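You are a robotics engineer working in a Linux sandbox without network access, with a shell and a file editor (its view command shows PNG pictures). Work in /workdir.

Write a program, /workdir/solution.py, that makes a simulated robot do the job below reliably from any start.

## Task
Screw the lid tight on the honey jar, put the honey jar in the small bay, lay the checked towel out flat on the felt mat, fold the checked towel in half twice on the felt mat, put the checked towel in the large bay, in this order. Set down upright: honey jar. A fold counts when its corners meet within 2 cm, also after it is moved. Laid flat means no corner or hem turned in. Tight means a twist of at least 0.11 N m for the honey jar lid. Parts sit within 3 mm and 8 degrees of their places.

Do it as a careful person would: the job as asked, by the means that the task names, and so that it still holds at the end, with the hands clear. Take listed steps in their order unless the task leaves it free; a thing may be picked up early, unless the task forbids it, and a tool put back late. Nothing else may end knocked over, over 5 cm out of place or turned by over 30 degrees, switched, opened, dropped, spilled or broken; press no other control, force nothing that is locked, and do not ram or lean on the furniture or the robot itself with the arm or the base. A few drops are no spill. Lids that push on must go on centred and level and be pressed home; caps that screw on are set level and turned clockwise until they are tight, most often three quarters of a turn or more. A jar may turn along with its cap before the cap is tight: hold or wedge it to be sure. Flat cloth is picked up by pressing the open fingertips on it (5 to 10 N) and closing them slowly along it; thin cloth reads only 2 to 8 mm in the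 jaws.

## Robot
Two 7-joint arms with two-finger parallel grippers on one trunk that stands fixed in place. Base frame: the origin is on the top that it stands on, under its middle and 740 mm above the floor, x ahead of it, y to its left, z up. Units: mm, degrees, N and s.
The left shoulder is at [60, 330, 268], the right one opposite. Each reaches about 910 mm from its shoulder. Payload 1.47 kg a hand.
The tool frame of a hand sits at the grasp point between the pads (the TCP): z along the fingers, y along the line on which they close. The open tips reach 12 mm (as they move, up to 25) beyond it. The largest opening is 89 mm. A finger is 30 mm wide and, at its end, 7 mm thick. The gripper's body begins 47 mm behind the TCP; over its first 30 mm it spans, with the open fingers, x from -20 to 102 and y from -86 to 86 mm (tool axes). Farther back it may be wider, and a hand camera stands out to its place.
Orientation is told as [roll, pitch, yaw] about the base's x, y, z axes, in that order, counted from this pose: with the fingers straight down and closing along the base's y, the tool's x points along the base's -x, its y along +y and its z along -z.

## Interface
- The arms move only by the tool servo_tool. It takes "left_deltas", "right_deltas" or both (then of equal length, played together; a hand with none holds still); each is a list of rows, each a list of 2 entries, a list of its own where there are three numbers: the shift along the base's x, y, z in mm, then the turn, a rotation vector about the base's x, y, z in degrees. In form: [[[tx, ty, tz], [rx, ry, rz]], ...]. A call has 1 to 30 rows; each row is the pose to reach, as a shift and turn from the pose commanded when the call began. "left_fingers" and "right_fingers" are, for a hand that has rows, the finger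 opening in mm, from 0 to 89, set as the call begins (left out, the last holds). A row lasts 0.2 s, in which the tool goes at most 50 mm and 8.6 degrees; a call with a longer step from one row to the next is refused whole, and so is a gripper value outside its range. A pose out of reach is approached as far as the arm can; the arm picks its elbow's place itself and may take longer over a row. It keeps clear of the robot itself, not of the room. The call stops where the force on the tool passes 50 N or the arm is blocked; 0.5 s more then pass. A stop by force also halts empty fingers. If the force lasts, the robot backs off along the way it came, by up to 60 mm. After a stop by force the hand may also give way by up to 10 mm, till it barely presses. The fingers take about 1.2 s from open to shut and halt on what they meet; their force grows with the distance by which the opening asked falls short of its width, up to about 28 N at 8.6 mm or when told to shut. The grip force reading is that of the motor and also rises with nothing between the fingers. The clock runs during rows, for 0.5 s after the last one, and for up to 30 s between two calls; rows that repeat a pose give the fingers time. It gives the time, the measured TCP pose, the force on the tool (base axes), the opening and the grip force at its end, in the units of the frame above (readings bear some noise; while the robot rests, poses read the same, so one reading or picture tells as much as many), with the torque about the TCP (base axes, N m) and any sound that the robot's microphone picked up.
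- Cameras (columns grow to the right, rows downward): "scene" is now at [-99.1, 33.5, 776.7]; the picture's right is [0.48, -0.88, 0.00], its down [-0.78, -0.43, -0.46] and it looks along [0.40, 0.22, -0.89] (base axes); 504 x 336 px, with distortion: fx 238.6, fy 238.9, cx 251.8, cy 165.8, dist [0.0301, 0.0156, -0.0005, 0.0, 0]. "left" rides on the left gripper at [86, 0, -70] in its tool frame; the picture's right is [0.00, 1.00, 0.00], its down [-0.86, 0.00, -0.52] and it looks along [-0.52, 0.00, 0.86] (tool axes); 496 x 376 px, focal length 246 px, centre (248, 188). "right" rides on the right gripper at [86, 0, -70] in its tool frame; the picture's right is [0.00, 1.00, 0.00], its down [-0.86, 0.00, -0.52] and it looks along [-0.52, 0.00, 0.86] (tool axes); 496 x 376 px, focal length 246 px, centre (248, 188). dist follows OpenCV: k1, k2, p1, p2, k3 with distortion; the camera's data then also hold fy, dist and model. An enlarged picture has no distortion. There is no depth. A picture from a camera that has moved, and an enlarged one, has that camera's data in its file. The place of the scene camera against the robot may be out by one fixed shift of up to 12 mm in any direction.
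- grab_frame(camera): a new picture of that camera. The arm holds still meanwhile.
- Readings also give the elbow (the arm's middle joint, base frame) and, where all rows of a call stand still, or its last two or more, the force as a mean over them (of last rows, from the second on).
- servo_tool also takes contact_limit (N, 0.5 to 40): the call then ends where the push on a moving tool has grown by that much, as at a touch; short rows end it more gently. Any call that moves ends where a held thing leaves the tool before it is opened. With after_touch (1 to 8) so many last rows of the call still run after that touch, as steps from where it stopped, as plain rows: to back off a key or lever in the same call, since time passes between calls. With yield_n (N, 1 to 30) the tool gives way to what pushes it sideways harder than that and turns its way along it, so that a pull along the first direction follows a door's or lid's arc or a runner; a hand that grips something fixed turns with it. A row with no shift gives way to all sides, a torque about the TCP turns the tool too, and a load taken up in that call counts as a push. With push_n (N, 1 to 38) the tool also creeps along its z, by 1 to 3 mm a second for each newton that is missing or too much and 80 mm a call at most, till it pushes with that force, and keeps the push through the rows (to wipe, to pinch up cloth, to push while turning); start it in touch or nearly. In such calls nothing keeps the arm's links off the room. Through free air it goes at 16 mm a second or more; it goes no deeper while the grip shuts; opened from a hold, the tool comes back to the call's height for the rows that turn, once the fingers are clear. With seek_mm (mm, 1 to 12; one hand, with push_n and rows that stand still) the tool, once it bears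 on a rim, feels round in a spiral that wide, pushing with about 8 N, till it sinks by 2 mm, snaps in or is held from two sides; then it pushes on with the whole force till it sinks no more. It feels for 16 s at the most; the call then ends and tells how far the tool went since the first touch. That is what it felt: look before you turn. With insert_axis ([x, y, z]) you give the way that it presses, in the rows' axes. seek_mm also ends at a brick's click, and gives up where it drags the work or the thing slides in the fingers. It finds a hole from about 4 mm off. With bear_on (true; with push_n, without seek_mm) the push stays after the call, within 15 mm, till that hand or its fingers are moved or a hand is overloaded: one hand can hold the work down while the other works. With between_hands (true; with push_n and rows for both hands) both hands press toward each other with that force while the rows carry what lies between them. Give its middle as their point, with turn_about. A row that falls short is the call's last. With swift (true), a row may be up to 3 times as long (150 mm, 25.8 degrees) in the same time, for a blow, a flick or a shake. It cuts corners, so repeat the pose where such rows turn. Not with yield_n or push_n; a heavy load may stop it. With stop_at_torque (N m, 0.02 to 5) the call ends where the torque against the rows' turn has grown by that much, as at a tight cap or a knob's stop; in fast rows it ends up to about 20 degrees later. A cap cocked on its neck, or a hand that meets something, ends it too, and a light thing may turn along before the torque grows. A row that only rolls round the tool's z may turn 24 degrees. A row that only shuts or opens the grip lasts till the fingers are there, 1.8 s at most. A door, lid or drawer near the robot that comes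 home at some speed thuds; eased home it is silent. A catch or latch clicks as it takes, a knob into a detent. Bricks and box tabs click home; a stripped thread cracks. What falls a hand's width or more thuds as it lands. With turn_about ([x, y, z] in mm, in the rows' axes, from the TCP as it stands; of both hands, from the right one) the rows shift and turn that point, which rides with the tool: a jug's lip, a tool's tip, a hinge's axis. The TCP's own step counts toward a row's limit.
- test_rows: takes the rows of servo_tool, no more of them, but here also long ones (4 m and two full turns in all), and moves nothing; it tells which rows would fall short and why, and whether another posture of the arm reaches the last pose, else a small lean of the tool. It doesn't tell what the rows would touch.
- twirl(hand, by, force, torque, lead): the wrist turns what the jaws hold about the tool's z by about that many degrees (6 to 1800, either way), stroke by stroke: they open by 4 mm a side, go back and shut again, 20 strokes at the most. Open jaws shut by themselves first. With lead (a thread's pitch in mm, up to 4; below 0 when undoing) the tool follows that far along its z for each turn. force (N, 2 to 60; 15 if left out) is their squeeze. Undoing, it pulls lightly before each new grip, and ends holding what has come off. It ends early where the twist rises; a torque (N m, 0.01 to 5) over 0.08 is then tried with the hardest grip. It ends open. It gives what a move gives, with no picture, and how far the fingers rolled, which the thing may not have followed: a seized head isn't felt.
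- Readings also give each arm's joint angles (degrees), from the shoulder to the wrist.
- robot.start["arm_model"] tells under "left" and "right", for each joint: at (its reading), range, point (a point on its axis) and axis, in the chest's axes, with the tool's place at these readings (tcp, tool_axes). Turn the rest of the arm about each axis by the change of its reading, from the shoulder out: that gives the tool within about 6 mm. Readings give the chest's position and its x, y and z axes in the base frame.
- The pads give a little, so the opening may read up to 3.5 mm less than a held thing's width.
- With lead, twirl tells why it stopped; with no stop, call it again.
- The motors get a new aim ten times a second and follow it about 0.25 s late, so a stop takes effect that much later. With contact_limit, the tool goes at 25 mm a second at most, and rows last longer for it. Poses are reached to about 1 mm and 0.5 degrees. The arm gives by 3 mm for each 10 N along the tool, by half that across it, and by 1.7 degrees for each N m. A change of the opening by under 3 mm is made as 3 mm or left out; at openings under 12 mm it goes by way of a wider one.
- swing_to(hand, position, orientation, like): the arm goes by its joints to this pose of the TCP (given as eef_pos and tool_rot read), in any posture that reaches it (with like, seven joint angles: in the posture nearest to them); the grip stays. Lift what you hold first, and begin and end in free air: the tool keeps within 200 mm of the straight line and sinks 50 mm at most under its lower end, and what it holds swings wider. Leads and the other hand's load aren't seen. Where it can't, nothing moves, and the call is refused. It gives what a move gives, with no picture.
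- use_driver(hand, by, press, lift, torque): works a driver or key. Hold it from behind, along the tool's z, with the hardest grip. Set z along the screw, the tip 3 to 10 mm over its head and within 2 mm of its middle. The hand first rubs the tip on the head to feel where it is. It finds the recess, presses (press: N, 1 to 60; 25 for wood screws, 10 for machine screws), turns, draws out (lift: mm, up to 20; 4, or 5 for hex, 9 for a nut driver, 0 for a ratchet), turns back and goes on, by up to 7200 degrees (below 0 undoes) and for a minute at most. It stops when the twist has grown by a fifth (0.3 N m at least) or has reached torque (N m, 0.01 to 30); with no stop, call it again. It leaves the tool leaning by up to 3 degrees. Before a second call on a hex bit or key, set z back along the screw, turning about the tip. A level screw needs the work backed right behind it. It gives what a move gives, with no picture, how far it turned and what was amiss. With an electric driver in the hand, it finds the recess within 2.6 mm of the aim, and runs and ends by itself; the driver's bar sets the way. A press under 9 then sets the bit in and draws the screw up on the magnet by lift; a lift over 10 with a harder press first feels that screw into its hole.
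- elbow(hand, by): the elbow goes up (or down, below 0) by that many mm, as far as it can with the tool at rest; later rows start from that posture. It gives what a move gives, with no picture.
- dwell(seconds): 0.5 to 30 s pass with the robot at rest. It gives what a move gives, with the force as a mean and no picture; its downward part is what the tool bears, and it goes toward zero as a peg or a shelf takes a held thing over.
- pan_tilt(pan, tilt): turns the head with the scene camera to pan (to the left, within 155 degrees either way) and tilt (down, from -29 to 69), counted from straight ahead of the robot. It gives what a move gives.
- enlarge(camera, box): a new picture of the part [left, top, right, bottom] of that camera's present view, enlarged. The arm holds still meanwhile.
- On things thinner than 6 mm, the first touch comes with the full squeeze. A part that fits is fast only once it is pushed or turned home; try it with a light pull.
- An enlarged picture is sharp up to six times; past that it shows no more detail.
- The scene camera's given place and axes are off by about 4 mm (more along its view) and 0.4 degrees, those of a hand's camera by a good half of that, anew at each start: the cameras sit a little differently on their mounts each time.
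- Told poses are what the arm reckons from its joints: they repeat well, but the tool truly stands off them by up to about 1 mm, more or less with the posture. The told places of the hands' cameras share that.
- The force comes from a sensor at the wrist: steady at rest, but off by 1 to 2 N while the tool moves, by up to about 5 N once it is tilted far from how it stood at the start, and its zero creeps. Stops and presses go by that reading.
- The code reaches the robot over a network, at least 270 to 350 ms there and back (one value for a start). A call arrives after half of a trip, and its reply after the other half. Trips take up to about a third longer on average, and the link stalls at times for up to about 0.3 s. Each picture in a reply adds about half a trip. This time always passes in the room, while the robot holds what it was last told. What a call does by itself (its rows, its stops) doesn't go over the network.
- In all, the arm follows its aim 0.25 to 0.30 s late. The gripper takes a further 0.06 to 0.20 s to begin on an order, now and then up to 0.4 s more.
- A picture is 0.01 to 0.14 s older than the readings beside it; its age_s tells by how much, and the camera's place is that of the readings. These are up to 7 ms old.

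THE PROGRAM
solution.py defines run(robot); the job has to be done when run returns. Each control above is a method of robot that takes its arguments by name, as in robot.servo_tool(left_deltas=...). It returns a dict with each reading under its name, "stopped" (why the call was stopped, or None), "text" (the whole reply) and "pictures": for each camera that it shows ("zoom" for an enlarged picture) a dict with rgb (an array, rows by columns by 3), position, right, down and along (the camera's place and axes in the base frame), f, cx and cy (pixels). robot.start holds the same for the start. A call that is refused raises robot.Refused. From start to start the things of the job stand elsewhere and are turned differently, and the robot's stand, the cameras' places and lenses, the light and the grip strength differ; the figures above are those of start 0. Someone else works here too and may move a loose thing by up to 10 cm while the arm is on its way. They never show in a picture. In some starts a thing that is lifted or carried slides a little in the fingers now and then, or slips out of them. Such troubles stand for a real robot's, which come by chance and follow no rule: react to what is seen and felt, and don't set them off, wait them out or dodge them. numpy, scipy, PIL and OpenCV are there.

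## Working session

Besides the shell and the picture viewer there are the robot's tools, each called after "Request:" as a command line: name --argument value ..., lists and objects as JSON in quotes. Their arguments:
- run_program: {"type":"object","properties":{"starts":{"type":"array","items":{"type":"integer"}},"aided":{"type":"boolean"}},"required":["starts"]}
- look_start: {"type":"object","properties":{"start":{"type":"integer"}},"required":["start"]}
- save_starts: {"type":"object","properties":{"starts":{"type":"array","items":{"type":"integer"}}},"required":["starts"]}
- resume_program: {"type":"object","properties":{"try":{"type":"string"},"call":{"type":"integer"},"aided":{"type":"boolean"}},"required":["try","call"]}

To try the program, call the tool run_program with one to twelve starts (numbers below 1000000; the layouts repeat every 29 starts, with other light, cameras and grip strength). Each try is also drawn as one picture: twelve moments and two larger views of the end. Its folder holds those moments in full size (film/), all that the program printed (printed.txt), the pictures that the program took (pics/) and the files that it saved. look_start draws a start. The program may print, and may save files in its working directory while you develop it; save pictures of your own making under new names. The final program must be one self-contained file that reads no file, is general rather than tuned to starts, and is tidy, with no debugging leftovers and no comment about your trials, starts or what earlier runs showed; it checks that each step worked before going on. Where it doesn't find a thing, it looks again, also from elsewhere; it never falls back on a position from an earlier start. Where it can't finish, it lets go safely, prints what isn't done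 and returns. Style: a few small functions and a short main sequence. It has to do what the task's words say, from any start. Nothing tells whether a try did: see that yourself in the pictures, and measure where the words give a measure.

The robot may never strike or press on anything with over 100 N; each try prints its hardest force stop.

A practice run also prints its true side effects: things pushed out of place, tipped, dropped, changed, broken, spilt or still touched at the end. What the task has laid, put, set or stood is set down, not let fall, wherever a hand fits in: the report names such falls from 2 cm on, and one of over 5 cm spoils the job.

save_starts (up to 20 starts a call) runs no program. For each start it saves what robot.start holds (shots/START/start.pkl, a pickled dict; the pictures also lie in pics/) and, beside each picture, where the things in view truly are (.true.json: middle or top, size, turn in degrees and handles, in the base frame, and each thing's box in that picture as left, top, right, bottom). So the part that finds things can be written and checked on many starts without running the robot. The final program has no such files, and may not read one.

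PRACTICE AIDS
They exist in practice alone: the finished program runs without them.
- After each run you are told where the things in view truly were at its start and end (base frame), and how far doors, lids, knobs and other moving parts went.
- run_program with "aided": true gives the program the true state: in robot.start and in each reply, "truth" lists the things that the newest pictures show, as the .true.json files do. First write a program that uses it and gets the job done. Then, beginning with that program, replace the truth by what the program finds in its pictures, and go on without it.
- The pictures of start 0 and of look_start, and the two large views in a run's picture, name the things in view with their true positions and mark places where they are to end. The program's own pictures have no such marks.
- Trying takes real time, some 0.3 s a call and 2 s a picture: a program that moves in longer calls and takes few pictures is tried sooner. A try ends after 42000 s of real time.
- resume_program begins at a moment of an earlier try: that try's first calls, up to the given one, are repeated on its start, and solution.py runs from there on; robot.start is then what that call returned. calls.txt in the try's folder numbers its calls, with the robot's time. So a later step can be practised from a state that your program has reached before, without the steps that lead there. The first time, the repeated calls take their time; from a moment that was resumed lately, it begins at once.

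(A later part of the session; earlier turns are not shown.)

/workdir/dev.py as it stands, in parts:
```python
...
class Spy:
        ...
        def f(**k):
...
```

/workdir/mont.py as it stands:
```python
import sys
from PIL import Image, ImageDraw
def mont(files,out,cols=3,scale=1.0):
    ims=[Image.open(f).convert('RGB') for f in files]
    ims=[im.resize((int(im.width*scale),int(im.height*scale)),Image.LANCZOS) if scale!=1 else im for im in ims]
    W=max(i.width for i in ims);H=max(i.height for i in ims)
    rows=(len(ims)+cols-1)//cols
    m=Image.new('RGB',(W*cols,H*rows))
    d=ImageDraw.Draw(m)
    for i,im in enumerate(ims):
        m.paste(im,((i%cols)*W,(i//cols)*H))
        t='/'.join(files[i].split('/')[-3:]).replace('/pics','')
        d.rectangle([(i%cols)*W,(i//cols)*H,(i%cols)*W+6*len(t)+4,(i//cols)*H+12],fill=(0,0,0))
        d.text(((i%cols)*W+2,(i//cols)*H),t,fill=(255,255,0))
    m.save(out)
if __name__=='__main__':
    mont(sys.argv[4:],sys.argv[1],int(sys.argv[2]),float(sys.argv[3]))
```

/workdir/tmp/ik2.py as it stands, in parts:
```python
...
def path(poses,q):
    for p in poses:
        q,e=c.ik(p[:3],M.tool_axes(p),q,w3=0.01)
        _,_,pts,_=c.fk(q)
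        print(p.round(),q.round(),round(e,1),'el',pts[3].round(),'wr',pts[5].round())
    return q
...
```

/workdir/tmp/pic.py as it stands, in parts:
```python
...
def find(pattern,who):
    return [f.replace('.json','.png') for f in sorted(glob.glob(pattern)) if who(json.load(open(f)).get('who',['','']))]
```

Request:
run_program --starts '[31,33,38,39,44,45,41,29,54,48,49,51]' --aided true

```text
start 31: the program ran to its end; ended at 377 s after 176 calls; force stops 1, the hardest at 65 N; side effects: gift towel is still touched; picture: runs/068_start31/film.png
truly, at the start (base frame, mm): honey jar middle [203.0, -225.0, 31.0], turned -80.0 degrees; honey jar lid middle [373.0, -234.0, 6.0], turned 128.0 degrees; small bay top [427.0, 535.0, 6.0], turned 90.0 degrees; checked towel middle [244.0, 157.0, 24.0], its own corners [[109.0, 134.0, 12.0], [196.0, 207.0, 4.0], [356.0, 174.0, 4.0], [263.0, 82.0, 14.0]], 27% lying open; felt mat top [265.0, 110.0, 3.0], turned 90.0 degrees; gift tray middle [275.0, 535.0, 20.0], turned -90.0 degrees
truly, at the end (base frame, mm): honey jar middle [179.0, -214.0, 31.0], turned -75.0 degrees; honey jar lid middle [371.0, -250.0, 6.0], turned 120.0 degrees; small bay top [427.0, 535.0, 6.0], turned 90.0 degrees; checked towel middle [233.0, 535.0, 16.0], its own corners [[165.0, 606.0, 15.0], [113.0, 616.0, 15.0], [103.0, 611.0, 13.0], [165.0, 609.0, 12.0]], 24% lying open; felt mat top [265.0, 110.0, 3.0], turned 90.0 degrees; large bay top [230.0, 535.0, 6.0], turned 90.0 degrees; gift tray middle [275.0, 535.0, 20.0], turned -90.0 degrees
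TROUBLE late

start 33: the program ran to its end; ended at 365 s after 171 calls; force stops 0; side effects: gift towel is still touched; picture: runs/068_start33/film.png
truly, at the start (base frame, mm): honey jar middle [177.0, -198.0, 31.0], turned 28.0 degrees; honey jar lid middle [354.0, -243.0, 6.0], turned 29.0 degrees; small bay top [477.0, 585.0, 6.0], turned 90.0 degrees; checked towel middle [368.0, 128.0, 25.0], its own corners [[231.0, 103.0, 11.0], [325.0, 172.0, 4.0], [457.0, 140.0, 4.0], [394.0, 41.0, 4.0]], 25% lying open; felt mat top [315.0, 160.0, 3.0], turned 90.0 degrees; large bay top [280.0, 585.0, 6.0], turned 90.0 degrees
truly, at the end (base frame, mm): honey jar middle [177.0, -198.0, 31.0], turned 28.0 degrees; honey jar lid middle [351.0, -234.0, 6.0], turned 36.0 degrees; checked towel middle [102.0, 583.0, 197.0], its own corners [[83.0, 655.0, 117.0], [114.0, 652.0, 75.0], [98.0, 632.0, 58.0], [85.0, 651.0, 116.0]], 6% lying open; felt mat top [315.0, 160.0, 3.0], turned 90.0 degrees; gift tray middle [325.0, 585.0, 20.0], turned -90.0 degrees
TROUBLE late

start 38: the program ran to its end; ended at 393 s after 177 calls; force stops 0; side effects: gift towel is still touched; picture: runs/068_start38/film.png
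truly, at the start (base frame, mm): honey jar middle [185.0, -224.0, 31.0], turned 149.0 degrees; honey jar lid middle [430.0, -226.0, 6.0], turned -54.0 degrees; small bay top [477.0, 585.0, 6.0], turned 90.0 degrees; checked towel middle [293.0, 192.0, 25.0], its own corners [[167.0, 142.0, 12.0], [238.0, 237.0, 4.0], [385.0, 206.0, 4.0], [381.0, 105.0, 4.0]], 25% lying open; felt mat top [315.0, 160.0, 3.0], turned 90.0 degrees; large bay top [280.0, 585.0, 6.0], turned 90.0 degrees; gift tray middle [325.0, 585.0, 20.0], turned -90.0 degrees
truly, at the end (base frame, mm): honey jar middle [185.0, -224.0, 31.0], turned 149.0 degrees; honey jar lid middle [430.0, -226.0, 6.0], turned -54.0 degrees; small bay top [477.0, 585.0, 6.0], turned 90.0 degrees; checked towel middle [340.0, -65.0, 101.0], its own corners [[299.0, -164.0, 51.0], [241.0, 69.0, 4.0], [226.0, -28.0, 4.0], [352.0, -154.0, 309.0]], 23% lying open; felt mat top [315.0, 160.0, 3.0], turned 90.0 degrees; large bay top [280.0, 585.0, 6.0], turned 90.0 degrees
TROUBLE late

start 39: the program ran to its end; ended at 352 s after 166 calls; force stops 0; side effects: gift towel is still touched; picture: runs/068_start39/film.png
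truly, at the start (base frame, mm): honey jar middle [233.0, -311.0, 31.0], turned -116.0 degrees; honey jar lid middle [242.0, -209.0, 6.0], turned -127.0 degrees; small bay top [427.0, 535.0, 6.0], turned 90.0 degrees; checked towel middle [229.0, 156.0, 27.0], its own corners [[117.0, 96.0, 7.0], [178.0, 189.0, 4.0], [331.0, 215.0, 4.0], [274.0, 43.0, 16.0]], 26% lying open; felt mat top [265.0, 110.0, 3.0], turned 90.0 degrees
truly, at the end (base frame, mm): honey jar middle [233.0, -311.0, 31.0], turned -116.0 degrees; honey jar lid middle [242.0, -209.0, 6.0], turned -128.0 degrees; small bay top [427.0, 535.0, 6.0], turned 90.0 degrees; checked towel middle [345.0, -6.0, 11.0], its own corners [[383.0, -140.0, 4.0], [386.0, -115.0, 6.0], [385.0, -115.0, 4.0], [384.0, -130.0, 7.0]], 25% lying open; felt mat top [265.0, 110.0, 3.0], turned 90.0 degrees; gift tray middle [275.0, 535.0, 20.0], turned -90.0 degrees
TROUBLE late

start 44: the program ran to its end; ended at 367 s after 174 calls; force stops 0; side effects: gift towel is still touched; picture: runs/068_start44/film.png
truly, at the start (base frame, mm): honey jar middle [161.0, -212.0, 31.0], turned -149.0 degrees; honey jar lid middle [347.0, -220.0, 6.0], turned -170.0 degrees; small bay top [477.0, 585.0, 6.0], turned 90.0 degrees; checked towel middle [333.0, 252.0, 25.0], its own corners [[266.0, 152.0, 4.0], [282.0, 270.0, 4.0], [417.0, 322.0, 4.0], [446.0, 172.0, 4.0]], 27% lying open; felt mat top [315.0, 160.0, 3.0], turned 90.0 degrees; large bay top [280.0, 585.0, 6.0], turned 90.0 degrees; gift tray middle [325.0, 585.0, 20.0], turned -90.0 degrees
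truly, at the end (base frame, mm): honey jar middle [161.0, -212.0, 31.0], turned -149.0 degrees; honey jar lid middle [345.0, -220.0, 6.0], turned -168.0 degrees; small bay top [477.0, 585.0, 6.0], turned 90.0 degrees; checked towel middle [290.0, 590.0, 17.0], its own corners [[218.0, 667.0, 14.0], [165.0, 668.0, 9.0], [164.0, 670.0, 7.0], [223.0, 664.0, 19.0]], 23% lying open; felt mat top [315.0, 160.0, 3.0], turned 90.0 degrees; large bay top [280.0, 585.0, 6.0], turned 90.0 degrees; gift tray middle [325.0, 585.0, 20.0], turned -90.0 degrees
TROUBLE late

start 45: the program ran to its end; ended at 400 s after 199 calls; force stops 0; side effects: gift towel is still touched; picture: runs/068_start45/film.png
truly, at the start (base frame, mm): honey jar middle [323.0, -274.0, 31.0], turned -44.0 degrees; honey jar lid middle [96.0, -224.0, 6.0], turned -103.0 degrees; small bay top [377.0, 535.0, 6.0], turned 90.0 degrees; checked towel middle [185.0, 184.0, 26.0], its own corners [[104.0, 80.0, 5.0], [138.0, 209.0, 4.0], [267.0, 272.0, 4.0], [229.0, 126.0, 26.0]], 21% lying open; felt mat top [215.0, 110.0, 3.0], turned 90.0 degrees; gift tray middle [225.0, 535.0, 20.0], turned -90.0 degrees
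truly, at the end (base frame, mm): honey jar middle [323.0, -274.0, 31.0], turned -44.0 degrees; honey jar lid middle [96.0, -224.0, 6.0], turned -103.0 degrees; small bay top [377.0, 535.0, 6.0], turned 90.0 degrees; checked towel middle [314.0, 44.0, 21.0], its own corners [[386.0, 44.0, 103.0], [332.0, -113.0, 4.0], [332.0, -113.0, 6.0], [391.0, 39.0, 98.0]], 28% lying open; felt mat top [215.0, 110.0, 3.0], turned 90.0 degrees
TROUBLE late

start 41: the program ran to its end; ended at 416 s after 206 calls; force stops 0; side effects: gift towel is still touched; picture: runs/068_start41/film.png
truly, at the start (base frame, mm): honey jar middle [387.0, -280.0, 31.0], turned -117.0 degrees; honey jar lid middle [132.0, -240.0, 6.0], turned -91.0 degrees; small bay top [427.0, 535.0, 6.0], turned 90.0 degrees; checked towel middle [300.0, 174.0, 24.0], its own corners [[185.0, 93.0, 4.0], [249.0, 198.0, 4.0], [415.0, 220.0, 8.0], [334.0, 136.0, 56.0]], 25% lying open; felt mat top [265.0, 110.0, 3.0], turned 90.0 degrees; large bay top [230.0, 535.0, 6.0], turned 90.0 degrees
truly, at the end (base frame, mm): honey jar middle [387.0, -280.0, 31.0], turned -117.0 degrees; honey jar lid middle [132.0, -240.0, 6.0], turned -91.0 degrees; small bay top [427.0, 535.0, 6.0], turned 90.0 degrees; checked towel middle [342.0, -7.0, 9.0], its own corners [[381.0, -124.0, 5.0], [390.0, -122.0, 6.0], [386.0, -124.0, 17.0], [382.0, -119.0, 4.0]], 25% lying open; felt mat top [265.0, 110.0, 3.0], turned 90.0 degrees; gift tray middle [275.0, 535.0, 20.0], turned -90.0 degrees
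TROUBLE late

start 29: the program ran to its end; ended at 374 s after 175 calls; force stops 1, the hardest at 58 N; side effects: gift towel is still touched; picture: runs/068_start29/film.png
truly, at the start (base frame, mm): honey jar middle [308.0, -256.0, 31.0], turned 144.0 degrees; honey jar lid middle [220.0, -149.0, 6.0], turned -164.0 degrees; small bay top [427.0, 635.0, 6.0], turned 90.0 degrees; checked towel middle [311.0, 246.0, 26.0], its own corners [[180.0, 213.0, 10.0], [265.0, 282.0, 4.0], [422.0, 248.0, 7.0], [371.0, 202.0, 22.0]], 28% lying open; felt mat top [265.0, 210.0, 3.0], turned 90.0 degrees; gift tray middle [275.0, 635.0, 20.0], turned -90.0 degrees
truly, at the end (base frame, mm): honey jar middle [263.0, -313.0, 26.0], turned 80.0 degrees; honey jar lid middle [219.0, -138.0, 6.0], turned -160.0 degrees; checked towel middle [336.0, 48.0, 11.0], its own corners [[348.0, -100.0, 1.0], [379.0, -54.0, 4.0], [377.0, -57.0, 6.0], [376.0, -69.0, 6.0]], 26% lying open; felt mat top [265.0, 210.0, 3.0], turned 90.0 degrees
TROUBLE late

start 54: the program ran to its end; ended at 392 s after 197 calls; force stops 0; side effects: gift towel is still touched; picture: runs/068_start54/film.png
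truly, at the start (base frame, mm): honey jar middle [333.0, -352.0, 31.0], turned -42.0 degrees; honey jar lid middle [227.0, -238.0, 6.0], turned 91.0 degrees; small bay top [427.0, 535.0, 6.0], turned 90.0 degrees; checked towel middle [286.0, 170.0, 24.0], its own corners [[180.0, 77.0, 9.0], [230.0, 193.0, 4.0], [362.0, 233.0, 4.0], [427.0, 144.0, 4.0]], 25% lying open; felt mat top [265.0, 110.0, 3.0], turned 90.0 degrees; gift tray middle [275.0, 535.0, 20.0], turned -90.0 degrees
truly, at the end (base frame, mm): honey jar middle [333.0, -352.0, 31.0], turned -42.0 degrees; honey jar lid middle [227.0, -239.0, 6.0], turned 91.0 degrees; small bay top [427.0, 535.0, 6.0], turned 90.0 degrees; checked towel middle [356.0, 276.0, 33.0], its own corners [[307.0, 494.0, 133.0], [333.0, 134.0, 4.0], [351.0, 23.0, 4.0], [259.0, 285.0, 5.0]], 39% lying open; felt mat top [265.0, 110.0, 3.0], turned 90.0 degrees; large bay top [230.0, 535.0, 6.0], turned 90.0 degrees; gift tray middle [275.0, 535.0, 20.0], turned -90.0 degrees
TROUBLE late

start 48: the program ran to its end; ended at 209 s after 91 calls; force stops 1, the hardest at 65 N; side effects: none; picture: runs/068_start48/film.png
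truly, at the start (base frame, mm): honey jar middle [324.0, -243.0, 31.0], turned 60.0 degrees; honey jar lid middle [142.0, -227.0, 6.0], turned 50.0 degrees; small bay top [477.0, 585.0, 6.0], turned 90.0 degrees; checked towel middle [305.0, 153.0, 26.0], its own corners [[180.0, 112.0, 5.0], [275.0, 180.0, 4.0], [417.0, 189.0, 4.0], [367.0, 44.0, 4.0]], 26% lying open; felt mat top [315.0, 160.0, 3.0], turned 90.0 degrees; large bay top [280.0, 585.0, 6.0], turned 90.0 degrees; gift tray middle [325.0, 585.0, 20.0], turned -90.0 degrees
truly, at the end (base frame, mm): honey jar middle [323.0, -243.0, 31.0], turned 60.0 degrees; honey jar lid middle [142.0, -227.0, 6.0], turned 50.0 degrees; small bay top [477.0, 585.0, 6.0], turned 90.0 degrees; checked towel middle [346.0, -168.0, 27.0], its own corners [[383.0, -245.0, 1.0], [406.0, -162.0, 6.0], [283.0, -198.0, 1.0], [377.0, -220.0, 24.0]], 13% lying open; felt mat top [315.0, 160.0, 3.0], turned 90.0 degrees; large bay top [280.0, 585.0, 6.0], turned 90.0 degrees; gift tray middle [325.0, 585.0, 20.0], turned -90.0 degrees
TROUBLE stopped in row 22 (left hand): the held thing left the tool; the commanded pose is now the measured one ['fold_and_stow', 'spread', 'hold_diagonal', 'take_tail', 'carry', 'move']
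DONE

start 49: the program ran to its end; ended at 350 s after 164 calls; force stops 0; side effects: none; picture: runs/068_start49/film.png
truly, at the start (base frame, mm): honey jar middle [362.0, -256.0, 31.0], turned -84.0 degrees; honey jar lid middle [268.0, -283.0, 6.0], turned -29.0 degrees; small bay top [477.0, 535.0, 6.0], turned 90.0 degrees; checked towel middle [276.0, 119.0, 26.0], its own corners [[146.0, 82.0, 4.0], [232.0, 179.0, 4.0], [394.0, 146.0, 4.0], [351.0, 1.0, 4.0]], 27% lying open; felt mat top [315.0, 110.0, 3.0], turned 90.0 degrees; large bay top [280.0, 535.0, 6.0], turned 90.0 degrees
truly, at the end (base frame, mm): honey jar middle [362.0, -256.0, 31.0], turned -84.0 degrees; honey jar lid middle [268.0, -283.0, 6.0], turned -29.0 degrees; small bay top [477.0, 535.0, 6.0], turned 90.0 degrees; checked towel middle [289.0, 532.0, 10.0], its own corners [[140.0, 600.0, 12.0], [234.0, 628.0, 10.0], [237.0, 630.0, 10.0], [158.0, 612.0, 10.0]], 31% lying open; felt mat top [315.0, 110.0, 3.0], turned 90.0 degrees; large bay top [280.0, 535.0, 6.0], turned 90.0 degrees; gift tray middle [325.0, 535.0, 20.0], turned -90.0 degrees
DONE

start 51: the program ran to its end; ended at 297 s after 141 calls; force stops 1, the hardest at 57 N; side effects: none; picture: runs/068_start51/film.png
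truly, at the start (base frame, mm): honey jar middle [299.0, -147.0, 31.0], turned -149.0 degrees; honey jar lid middle [187.0, -107.0, 6.0], turned 35.0 degrees; small bay top [477.0, 685.0, 6.0], turned 90.0 degrees; checked towel middle [308.0, 206.0, 26.0], its own corners [[177.0, 171.0, 6.0], [269.0, 247.0, 4.0], [426.0, 249.0, 6.0], [408.0, 105.0, 4.0]], 25% lying open; large bay top [280.0, 685.0, 6.0], turned 90.0 degrees; gift tray middle [325.0, 685.0, 20.0], turned -90.0 degrees
truly, at the end (base frame, mm): honey jar middle [301.0, -151.0, 31.0], turned -150.0 degrees; honey jar lid middle [187.0, -107.0, 6.0], turned 35.0 degrees; checked towel middle [387.0, -6.0, 8.0], its own corners [[434.0, -139.0, 1.0], [426.0, -96.0, 3.0], [424.0, -98.0, 1.0], [414.0, -135.0, 3.0]], 27% lying open; felt mat top [315.0, 260.0, 3.0], turned 90.0 degrees; candle middle [-105.0, -240.0, 50.0], turned 70.0 degrees; candle middle [-85.0, -310.0, 35.0], turned 104.0 degrees
TROUBLE stopped in row 3 (left hand): the force on the tool passed its limit at 57 N (the readings are from after the stop); the commanded pose is now the measured one ['fold_and_stow', 'spread', 'take_heap', 'pinch_tip', 'pinch', 'press', 'go', 'move']
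DONE
```

```bash
cd /workdir; N=80 python3 tmp/f3.py 068 | grep '==\|corners\|pleat \|corner \|packet\|clamp \|stopped\|fold_and\|slip_off<.*l:\|carry_end\|fold_acro.*l:\|lay_in.*l:\|carry<cla' | cut -c1-200
```

```text
== 29 {'slack': 60, 'spare': 8, 'flip': 122, 'gap': 14, 'pace': 8, 'mid': 70, 'low': 16, 'wipe': 12, 'raise': 46, 'openings': [36, 46, 56]}
#132 clamp_cor [[547,359,8],[544,364,8],[380,-61,7],[380,-60,4]] 18 {l:(2.8,[547,365,8])} corners [548.1 363. ] 2.8 [ 1.4  0.  24.5]
#138 rise<nip [[546,360,8],[543,365,8],[381,-58,8],[380,-59,4]] 28 {r:(12.4,[413,402,39])} pleat 12.4 [ 2.6 -1.5 -0.2]
#139 carry_end [[442,87,96],[438,89,102],[381,-58,8],[380,-59,4]] 102 {l:(2.5,[440,88,103]),r:(12.4,[309,126,107])}
#140 fold_acro [[441,86,95],[438,89,101],[381,-58,8],[380,-59,4]] 101 {} corner [384.8 -64.5] [378.7 -63.2]
#141 carry_end [[393,-24,34],[389,-22,40],[377,-60,8],[380,-59,4]] 46 {l:(2.5,[390,-23,42]),r:(12.4,[259,8,44])}
#147 fold_acro [[385,-46,32],[380,-50,38],[379,-60,9],[380,-59,4]] 45 {l:(2.5,[381,-52,38])}
#149 slip_off< [[390,-47,30],[379,-48,41],[379,-60,8],[380,-59,4]] 45 {l:(13.6,[380,-52,38])}
#150 slip_off< [[391,-46,32],[380,-42,44],[379,-60,8],[380,-59,4]] 45 {l:(13.6,[422,-68,37])}
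#154 fold_acro [[391,-43,34],[390,-26,43],[379,-60,8],[380,-59,4]] 45 {l:(0.0,[391,23,36])}
#155 fold_acro [[377,-73,6],[344,-107,1],[379,-61,7],[380,-59,4]] 33 {l:(0.0,[362,-51,36])}
#160 look<sear [[378,-73,8],[345,-108,1],[379,-61,8],[380,-59,4]] 30 {} packet on the mat [328.9  27.3] [175.2 258. ] 0.8936345380555263
== 31 {'slack': 60, 'spare': 2, 'flip': 122, 'gap': 14, 'pace': 8, 'mid': 55, 'low': 0, 'wipe': 0, 'raise': 46, 'openings': [36, 46, 56]}
#125 clamp_cor [[546,304,8],[544,302,7],[387,-122,6],[384,-121,4]] 14 {l:(2.3,[548,305,8])} corners [549.2 302.3] 2.3 [ 1.4  0.  24.5]
#131 rise<nip [[546,305,8],[543,303,7],[387,-119,6],[384,-119,4]] 34 {r:(2.3,[417,343,37])} pleat 2.3 [ 3.3 -0.5 -0.5]
#132 carry_end [[439,32,114],[437,33,113],[387,-119,6],[384,-119,4]] 114 {l:(2.3,[440,32,117]),r:(2.3,[308,61,124])}
#133 fold_acro [[439,32,114],[437,33,113],[387,-119,6],[384,-119,4]] 114 {} corner [ 385.7 -123.1] [ 382.1 -124.1]
#134 carry_end [[393,-80,37],[391,-79,36],[387,-120,6],[384,-119,4]] 37 {l:(2.3,[394,-81,40]),r:(2.3,[261,-63,44])}
#140 fold_acro [[382,-115,35],[380,-114,37],[387,-120,6],[384,-119,4]] 37 {l:(2.3,[382,-118,38])}
#142 slip_off< [[387,-113,34],[381,-112,37],[387,-120,5],[384,-119,4]] 38 {l:(13.3,[382,-118,37])}
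#143 slip_off< [[394,-82,39],[389,-79,38],[388,-120,5],[384,-119,4]] 39 {l:(13.7,[424,-134,38])}
#149 look<sear [[394,-82,39],[389,-79,38],[388,-120,5],[384,-119,4]] 39 {} packet on the mat [338.7 -21.5] [177.  216.7] 0.9085791570789813
#171 clamp_pac [[394,-65,30],[389,-62,28],[389,-114,6],[386,-114,4]] 65 {} clamp 3.5
#172 carry<cla [[401,-89,83],[397,-97,89],[401,-75,145],[398,-65,146]] 341 {l:(3.5,[342,-63,315])}
#173 lay_in_ba [[64,609,68],[73,609,73],[45,608,130],[31,604,132]] 326 {l:(3.5,[46,549,300])}
#176 lay_in_ba [[103,611,13],[113,616,15],[165,609,12],[165,606,15]] 71 {l:(3.5,[301,549,45])} TROUBLE late
== 33 {'slack': 60, 'spare': 8, 'flip': 122, 'gap': 14, 'pace': 8, 'mid': 55, 'low': 0, 'wipe': 12, 'raise': 58, 'openings': [36, 46, 56]}
#119 clamp_cor [[599,337,8],[600,337,7],[438,-85,5],[435,-87,4]] 14 {l:(2.4,[598,338,8])} corners [599.2 336.1] 2.4 [ 1.1  0.  24.5]
#125 rise<nip [[598,338,8],[599,338,7],[438,-78,6],[436,-81,4]] 26 {r:(2.4,[467,372,39])} pleat 2.4 [ 4.3 -2.4  0.2]
#126 carry_end [[492,71,114],[493,72,116],[438,-78,6],[436,-81,4]] 117 {l:(2.4,[491,72,116]),r:(2.4,[363,104,124])}
#127 fold_acro [[492,71,114],[493,72,116],[438,-78,6],[436,-81,4]] 117 {} corner [436.9 -85.8] [434.5 -80.7]
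#128 carry_end [[450,-32,39],[451,-31,40],[437,-79,6],[436,-81,4]] 42 {l:(2.4,[449,-31,40]),r:(2.4,[319,-9,44])}
#134 fold_acro [[439,-68,36],[438,-70,39],[438,-79,6],[436,-81,4]] 49 {l:(2.4,[437,-69,38])}
#136 slip_off< [[439,-74,33],[439,-68,42],[438,-79,6],[436,-81,4]] 49 {l:(13.6,[437,-69,37])}
#137 slip_off< [[447,-86,4],[444,-81,10],[437,-79,6],[435,-81,4]] 42 {l:(13.6,[479,-85,37])}
#141 fold_acro [[447,-86,4],[444,-80,10],[438,-79,6],[435,-81,4]] 36 {l:(0.0,[446,6,36])}
#142 fold_acro [[443,-93,4],[419,-117,4],[437,-79,5],[435,-81,4]] 41 {l:(0.0,[418,-70,36])}
#147 look<sear [[443,-93,4],[420,-117,4],[437,-79,5],[435,-81,4]] 41 {} packet on the mat [388.4  12.4] [178.  259.8] 0.8828177746964282
#169 clamp_pac [[438,-88,4],[420,-105,4],[439,-73,6],[438,-74,4]] 64 {} clamp 3.2
#170 carry<cla [[433,-24,72],[446,-42,89],[458,-9,131],[462,-7,130]] 333 {l:(3.2,[405,-8,314])}
#171 lay_in_ba [[101,631,58],[120,651,75],[87,651,116],[85,655,117]] 319 {l:(3.2,[97,600,300])} TROUBLE late
== 38 {'slack': 60, 'spare': 2, 'flip': 122, 'gap': 14, 'pace': 8, 'mid': 70, 'low': 0, 'wipe': 16, 'raise': 58, 'openings': [36, 46, 56]}
#132 clamp_cor [[601,333,8],[600,337,8],[435,-89,5],[435,-87,4]] 12 {l:(2.7,[598,337,8])} corners [599.1 335.9] 2.7 [ 1.9  0.  24.5]
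#138 rise<nip [[600,334,8],[599,338,8],[434,-81,6],[434,-80,4]] 30 {r:(3.1,[468,373,39])} pleat 3.1 [ 5.8 -2.1 -0.7]
#139 carry_end [[599,334,9],[598,337,9],[434,-81,6],[434,-80,4]] 28 {l:(2.3,[596,338,9]),r:(2.7,[468,371,35])} ! stopped in row 1 (left hand): the arm was blocke fold_and_stow: stopped in row 1 (left 
== 39 {'slack': 60, 'spare': 8, 'flip': 122, 'gap': 14, 'pace': 25, 'mid': 70, 'low': 0, 'wipe': 0, 'raise': 46, 'openings': [36, 46, 56]}
#127 clamp_cor [[548,302,8],[543,300,7],[384,-123,13],[384,-123,4]] 14 {l:(2.6,[547,304,8])} corners [548.2 301.9] 2.6 [ 1.8  0.  24.5]
#133 rise<nip [[547,303,8],[542,301,7],[383,-117,13],[384,-119,4]] 30 {r:(3.2,[417,343,38])} pleat 3.2 [ 4.1 -2.  -0.5]
#134 carry_end [[439,27,116],[436,29,114],[383,-117,13],[384,-119,4]] 116 {l:(2.6,[438,28,118]),r:(2.9,[310,64,123])}
#135 fold_acro [[438,27,116],[436,28,114],[383,-117,13],[384,-119,4]] 116 {} corner [ 384.8 -123.9] [ 381.7 -118.6]
#136 carry_end [[394,-79,41],[391,-77,39],[384,-117,13],[384,-119,4]] 45 {l:(2.6,[393,-78,43]),r:(2.9,[263,-51,44])}
#142 fold_acro [[384,-105,36],[381,-104,36],[384,-117,13],[384,-119,4]] 55 {l:(2.6,[382,-106,38])}
#144 slip_off< [[384,-110,39],[378,-106,41],[384,-117,13],[384,-119,4]] 53 {l:(13.4,[381,-106,38])}
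#145 slip_off< [[385,-144,4],[386,-134,7],[385,-119,6],[384,-119,4]] 33 {l:(13.4,[423,-122,38])}
#151 look<sear [[385,-144,4],[386,-134,7],[385,-119,6],[384,-119,4]] 33 {} packet on the mat [336.1 -24.2] [178.  260.7] 0.8793776930885268
== 41 {'slack': 60, 'spare': 2, 'flip': 122, 'gap': 14, 'pace': 8, 'mid': 70, 'low': 16, 'wipe': 0, 'raise': 58, 'openings': [36, 46, 56]}
#173 clamp_cor [[545,299,8],[546,304,8],[384,-125,5],[384,-120,4]] 13 {l:(2.5,[547,305,8])} corners [547.5 303. ] 2.5 [ 1.1  0.  24.5]
#179 rise<nip [[544,300,7],[545,304,8],[384,-123,6],[384,-119,4]] 29 {r:(10.5,[414,343,39])} pleat 10.5 [ 4.3 -1.  -0.1]
#180 carry_end [[435,20,95],[435,21,101],[384,-123,6],[384,-119,4]] 101 {l:(2.5,[435,21,102]),r:(10.5,[306,60,107])}
#181 fold_acro [[435,20,94],[435,21,101],[384,-123,6],[384,-119,4]] 101 {} corner [ 382.5 -127. ] [ 380.1 -122.2]
#182 carry_end [[390,-89,36],[389,-87,43],[384,-124,5],[384,-120,4]] 44 {l:(2.5,[390,-87,43]),r:(10.5,[258,-58,44])}
#188 fold_acro [[383,-111,32],[380,-116,38],[384,-124,5],[384,-120,4]] 42 {l:(2.5,[380,-116,37])}
#190 slip_off< [[386,-114,27],[386,-117,35],[384,-124,5],[384,-120,4]] 42 {l:(13.5,[380,-116,37])}
#191 slip_off< [[390,-121,4],[390,-121,25],[384,-124,5],[384,-120,4]] 42 {l:(13.5,[422,-132,37])}
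#197 look<sear [[390,-121,4],[390,-121,25],[384,-124,5],[384,-120,4]] 42 {} packet on the mat [331.  -30.2] [175.6 260. ] 0.8421968384024872
== 44 {'slack': 60, 'spare': 2, 'flip': 122, 'gap': 14, 'pace': 25, 'mid': 55, 'low': 16, 'wipe': 12, 'raise': 46, 'openings': [36, 46, 56]}
#119 clamp_cor [[600,331,7],[599,339,8],[435,-91,6],[437,-85,4]] 14 {l:(2.8,[598,340,8])} corners [599.6 336.6] 2.8 [ 2.5  0.  24.5]
#125 rise<nip [[599,332,7],[598,339,8],[436,-88,7],[437,-84,4]] 27 {r:(11.2,[465,373,38])} pleat 11.2 [ 3.1 -1.  -0.6]
#126 carry_end [[494,62,94],[492,66,102],[436,-88,6],[437,-84,4]] 102 {l:(2.4,[491,67,101]),r:(11.2,[359,98,107])}
#127 fold_acro [[493,62,94],[492,66,102],[436,-88,6],[437,-84,4]] 102 {} corner [436.5 -88.5] [434.5 -91.2]
#128 carry_end [[450,-53,34],[448,-48,42],[425,-95,6],[437,-84,4]] 42 {l:(2.4,[447,-48,41]),r:(11.2,[314,-25,44])}
#134 fold_acro [[439,-81,31],[434,-87,39],[427,-95,6],[437,-84,4]] 44 {l:(2.4,[433,-85,38])}
#136 slip_off< [[434,-86,43],[429,-87,46],[427,-95,5],[437,-84,4]] 47 {l:(13.6,[433,-85,38])}
#137 slip_off< [[431,-89,44],[423,-89,48],[427,-95,4],[437,-84,4]] 48 {l:(13.6,[475,-100,37])}
#141 fold_acro [[429,-95,42],[419,-92,47],[427,-95,6],[437,-84,4]] 48 {l:(0.0,[446,-4,36])}
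#142 fold_acro [[428,-121,4],[362,-130,3],[427,-95,5],[437,-84,4]] 46 {l:(0.0,[418,-80,37])}
#147 look<sear [[428,-120,4],[365,-128,2],[427,-95,5],[437,-84,4]] 46 {} packet on the mat [382.7  -0.9] [176.3 244.3] 0.865573774006214
#169 clamp_pac [[429,-119,4],[368,-127,3],[428,-93,5],[438,-82,4]] 65 {} clamp 3.6
#170 carry<cla [[441,-67,91],[437,-71,87],[444,-50,142],[442,-19,151]] 344 {l:(3.6,[388,-28,315])}
#171 lay_in_ba [[99,661,73],[101,661,70],[87,660,126],[63,650,138]] 328 {l:(3.6,[98,600,299])}
#174 lay_in_ba [[165,668,9],[164,670,7],[218,667,14],[223,664,19]] 74 {l:(4.0,[353,601,45])} TROUBLE late
== 45 {'slack': 60, 'spare': 8, 'flip': 122, 'gap': 14, 'pace': 25, 'mid': 55, 'low': 16, 'wipe': 16, 'raise': 58, 'openings': [36, 46, 56]}
#192 clamp_cor [[493,310,8],[498,305,8],[332,-115,6],[333,-113,4]] 18 {l:(2.7,[497,308,8])} corners [498.3 304.9] 2.7 [ 2.2  0.  24.5]
#198 rise<nip [[492,311,8],[497,306,8],[332,-113,6],[332,-113,4]] 29 {r:(2.7,[367,346,39])} pleat 2.7 [ 4.1 -2.1  0.2]
#199 carry_end [[386,44,103],[391,40,98],[332,-113,6],[332,-113,4]] 103 {l:(2.4,[390,42,101]),r:(2.7,[260,70,108])} TROUBLE late
== 49 {'slack': 60, 'spare': 2, 'flip': 122, 'gap': 14, 'pace': 25, 'mid': 70, 'low': 0, 'wipe': 12, 'raise': 58, 'openings': [36, 46, 56]}
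#102 clamp_cor [[597,298,7],[595,296,6],[437,-125,5],[434,-128,4]] 12 {l:(2.4,[598,304,8])} corners [599.3 301.9] 2.4 [ 1.9  0.  24.5]
#108 rise<nip [[596,299,7],[593,298,5],[436,-120,5],[432,-124,4]] 27 {r:(3.2,[466,340,39])} pleat 3.2 [ 4.5 -1.7 -0.3]
#109 carry_end [[487,20,111],[486,22,111],[436,-120,5],[432,-124,4]] 114 {l:(2.4,[487,22,119]),r:(3.2,[359,62,124])}
#110 fold_acro [[487,20,111],[486,21,111],[436,-120,5],[432,-124,4]] 114 {} corner [ 435.2 -126.3] [ 431.  -122.9]
#111 carry_end [[441,-89,35],[440,-88,35],[434,-125,5],[432,-125,4]] 49 {l:(2.4,[440,-88,43]),r:(3.2,[312,-56,43])}
#117 fold_acro [[432,-112,31],[431,-112,33],[434,-125,5],[432,-125,4]] 49 {l:(2.4,[429,-117,37])}
#119 slip_off< [[434,-112,33],[431,-111,35],[434,-125,5],[432,-126,4]] 49 {l:(13.5,[429,-117,37])}
#120 slip_off< [[437,-78,47],[445,-60,24],[434,-125,5],[432,-126,4]] 49 {l:(13.5,[471,-133,38])}
#122 fold_acro [[437,-78,47],[444,-60,27],[434,-125,5],[432,-126,4]] 49 {l:(13.5,[430,-124,140])}
#124 fold_acro [[438,-79,47],[445,-59,25],[434,-125,5],[432,-126,4]] 49 {l:(0.0,[443,-35,35])}
#125 fold_acro [[414,-130,28],[415,-124,20],[434,-125,5],[432,-126,4]] 43 {l:(0.0,[415,-112,37])}
#130 look<sear [[415,-126,24],[416,-123,23],[434,-125,5],[432,-126,4]] 43 {} packet on the mat [379.  -30.4] [181.3 229.4] 0.9328240467516696
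#152 clamp_pac [[411,-121,22],[413,-119,21],[436,-117,5],[434,-118,4]] 65 {} clamp 5.1
#153 carry<cla [[418,-87,58],[431,-89,75],[449,-69,151],[459,-66,156]] 333 {l:(3.2,[386,-65,314])}
#154 lay_in_ba [[106,591,44],[108,603,62],[78,608,137],[67,618,144]] 320 {l:(3.2,[97,550,300])}
#157 lay_in_ba [[137,601,12],[155,614,10],[232,628,9],[234,632,9]] 65 {l:(3.5,[353,551,46])}
#159 slip_off< [[140,600,12],[158,612,10],[234,627,9],[236,631,9]] 61 {l:(21.6,[354,551,47])}
#160 slip_off< [[140,600,12],[158,612,10],[234,628,10],[237,630,10]] 30 {l:(21.6,[351,549,119])}
#164 look<see_ [[140,600,12],[158,612,10],[234,628,10],[237,630,10]] 30 {} packet in the large bay [276.  535.9] [274.3 181.2] 0.8705753731756798 DONE
== 51 {'slack': 60, 'spare': 8, 'flip': 122, 'gap': 14, 'pace': 25, 'mid': 70, 'low': 0, 'wipe': 16, 'raise': 46, 'openings': [36, 46, 56]}
#102 clamp_cor [[600,337,9],[598,336,8],[434,-87,6],[432,-89,1]] 10 {l:(2.3,[597,340,8])} corners [598.1 336.5] 2.3 [ 1.7  0.  24.5]
#108 rise<nip [[599,338,9],[597,337,7],[434,-85,6],[432,-88,1]] 27 {r:(6.1,[465,374,39])} pleat 6.1 [ 5.5 -2.2 -0.6]
#109 carry_end [[490,60,115],[489,61,116],[434,-85,6],[432,-88,1]] 116 {l:(2.3,[487,61,118]),r:(4.9,[361,101,123])}
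#110 fold_acro [[490,60,115],[489,61,116],[434,-85,6],[432,-88,1]] 116 {} corner [434.2 -89. ] [431.3 -84.5]
#111 carry_end [[444,-46,41],[443,-45,42],[424,-93,7],[422,-96,1]] 42 {l:(2.3,[441,-44,44]),r:(4.9,[314,-13,44])}
#117 fold_acro [[437,-72,35],[435,-73,38],[424,-93,8],[422,-96,1]] 40 {l:(2.3,[432,-73,37])}
#119 slip_off< [[434,-73,32],[432,-67,32],[423,-93,9],[422,-96,2]] 43 {l:(13.3,[432,-73,38])}
#120 slip_off< [[456,-32,25],[449,-19,25],[427,-94,6],[425,-96,1]] 38 {l:(13.6,[474,-89,37])}
#124 fold_acro [[456,-32,25],[450,-20,26],[427,-94,6],[425,-96,1]] 38 {l:(0.0,[442,2,40])}
#125 fold_acro [[428,-140,1],[398,-121,9],[426,-96,3],[424,-98,1]] 57 {l:(0.0,[415,-73,41])}
#130 look<sear [[434,-139,1],[414,-135,3],[426,-96,3],[424,-98,1]] 31 {} packet on the mat [360.7 -60.9] [185.3 350. ] 0.6899228723979269 fold_and_stow: the towel is not folded evenly on the mat
#138 press<pin [[434,-139,1],[414,-135,3],[426,-96,3],[424,-98,1]] 31 {l:(45.2,[296,-146,74])} ! stopped in row 3 (left hand): the force on the t fold_and_stow: stopped in row 3 (left hand): the force
#141 open_up<l [[434,-139,1],[414,-135,3],[426,-96,3],[424,-98,1]] 31 {r:(69.9,[340,-580,250])} TROUBLE stopped in row 3 (left hand): the force on the tool passed its DONE
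```

```bash
cd /workdir && python3 - <<'E'
import sys;sys.path.insert(0,'tmp')
from pic import *
import mont
fs=[]
for s in (31,39,41,33):
    a=find(f'runs/068_start{s}/my/*_left.json',lambda w:'fold_across'==w[0]);n=int(a[-1].split('/')[-1][:3])
    b=[f for f in sorted(glob.glob(f'runs/068_start{s}/my/*_left.png')) if int(f.split('/')[-1][:3])>n]
    fs+=a[:4]+b[1:2]
mont.mont(fs,'tmp/m.png',5,0.78)
E
```

```text
(no output)
```

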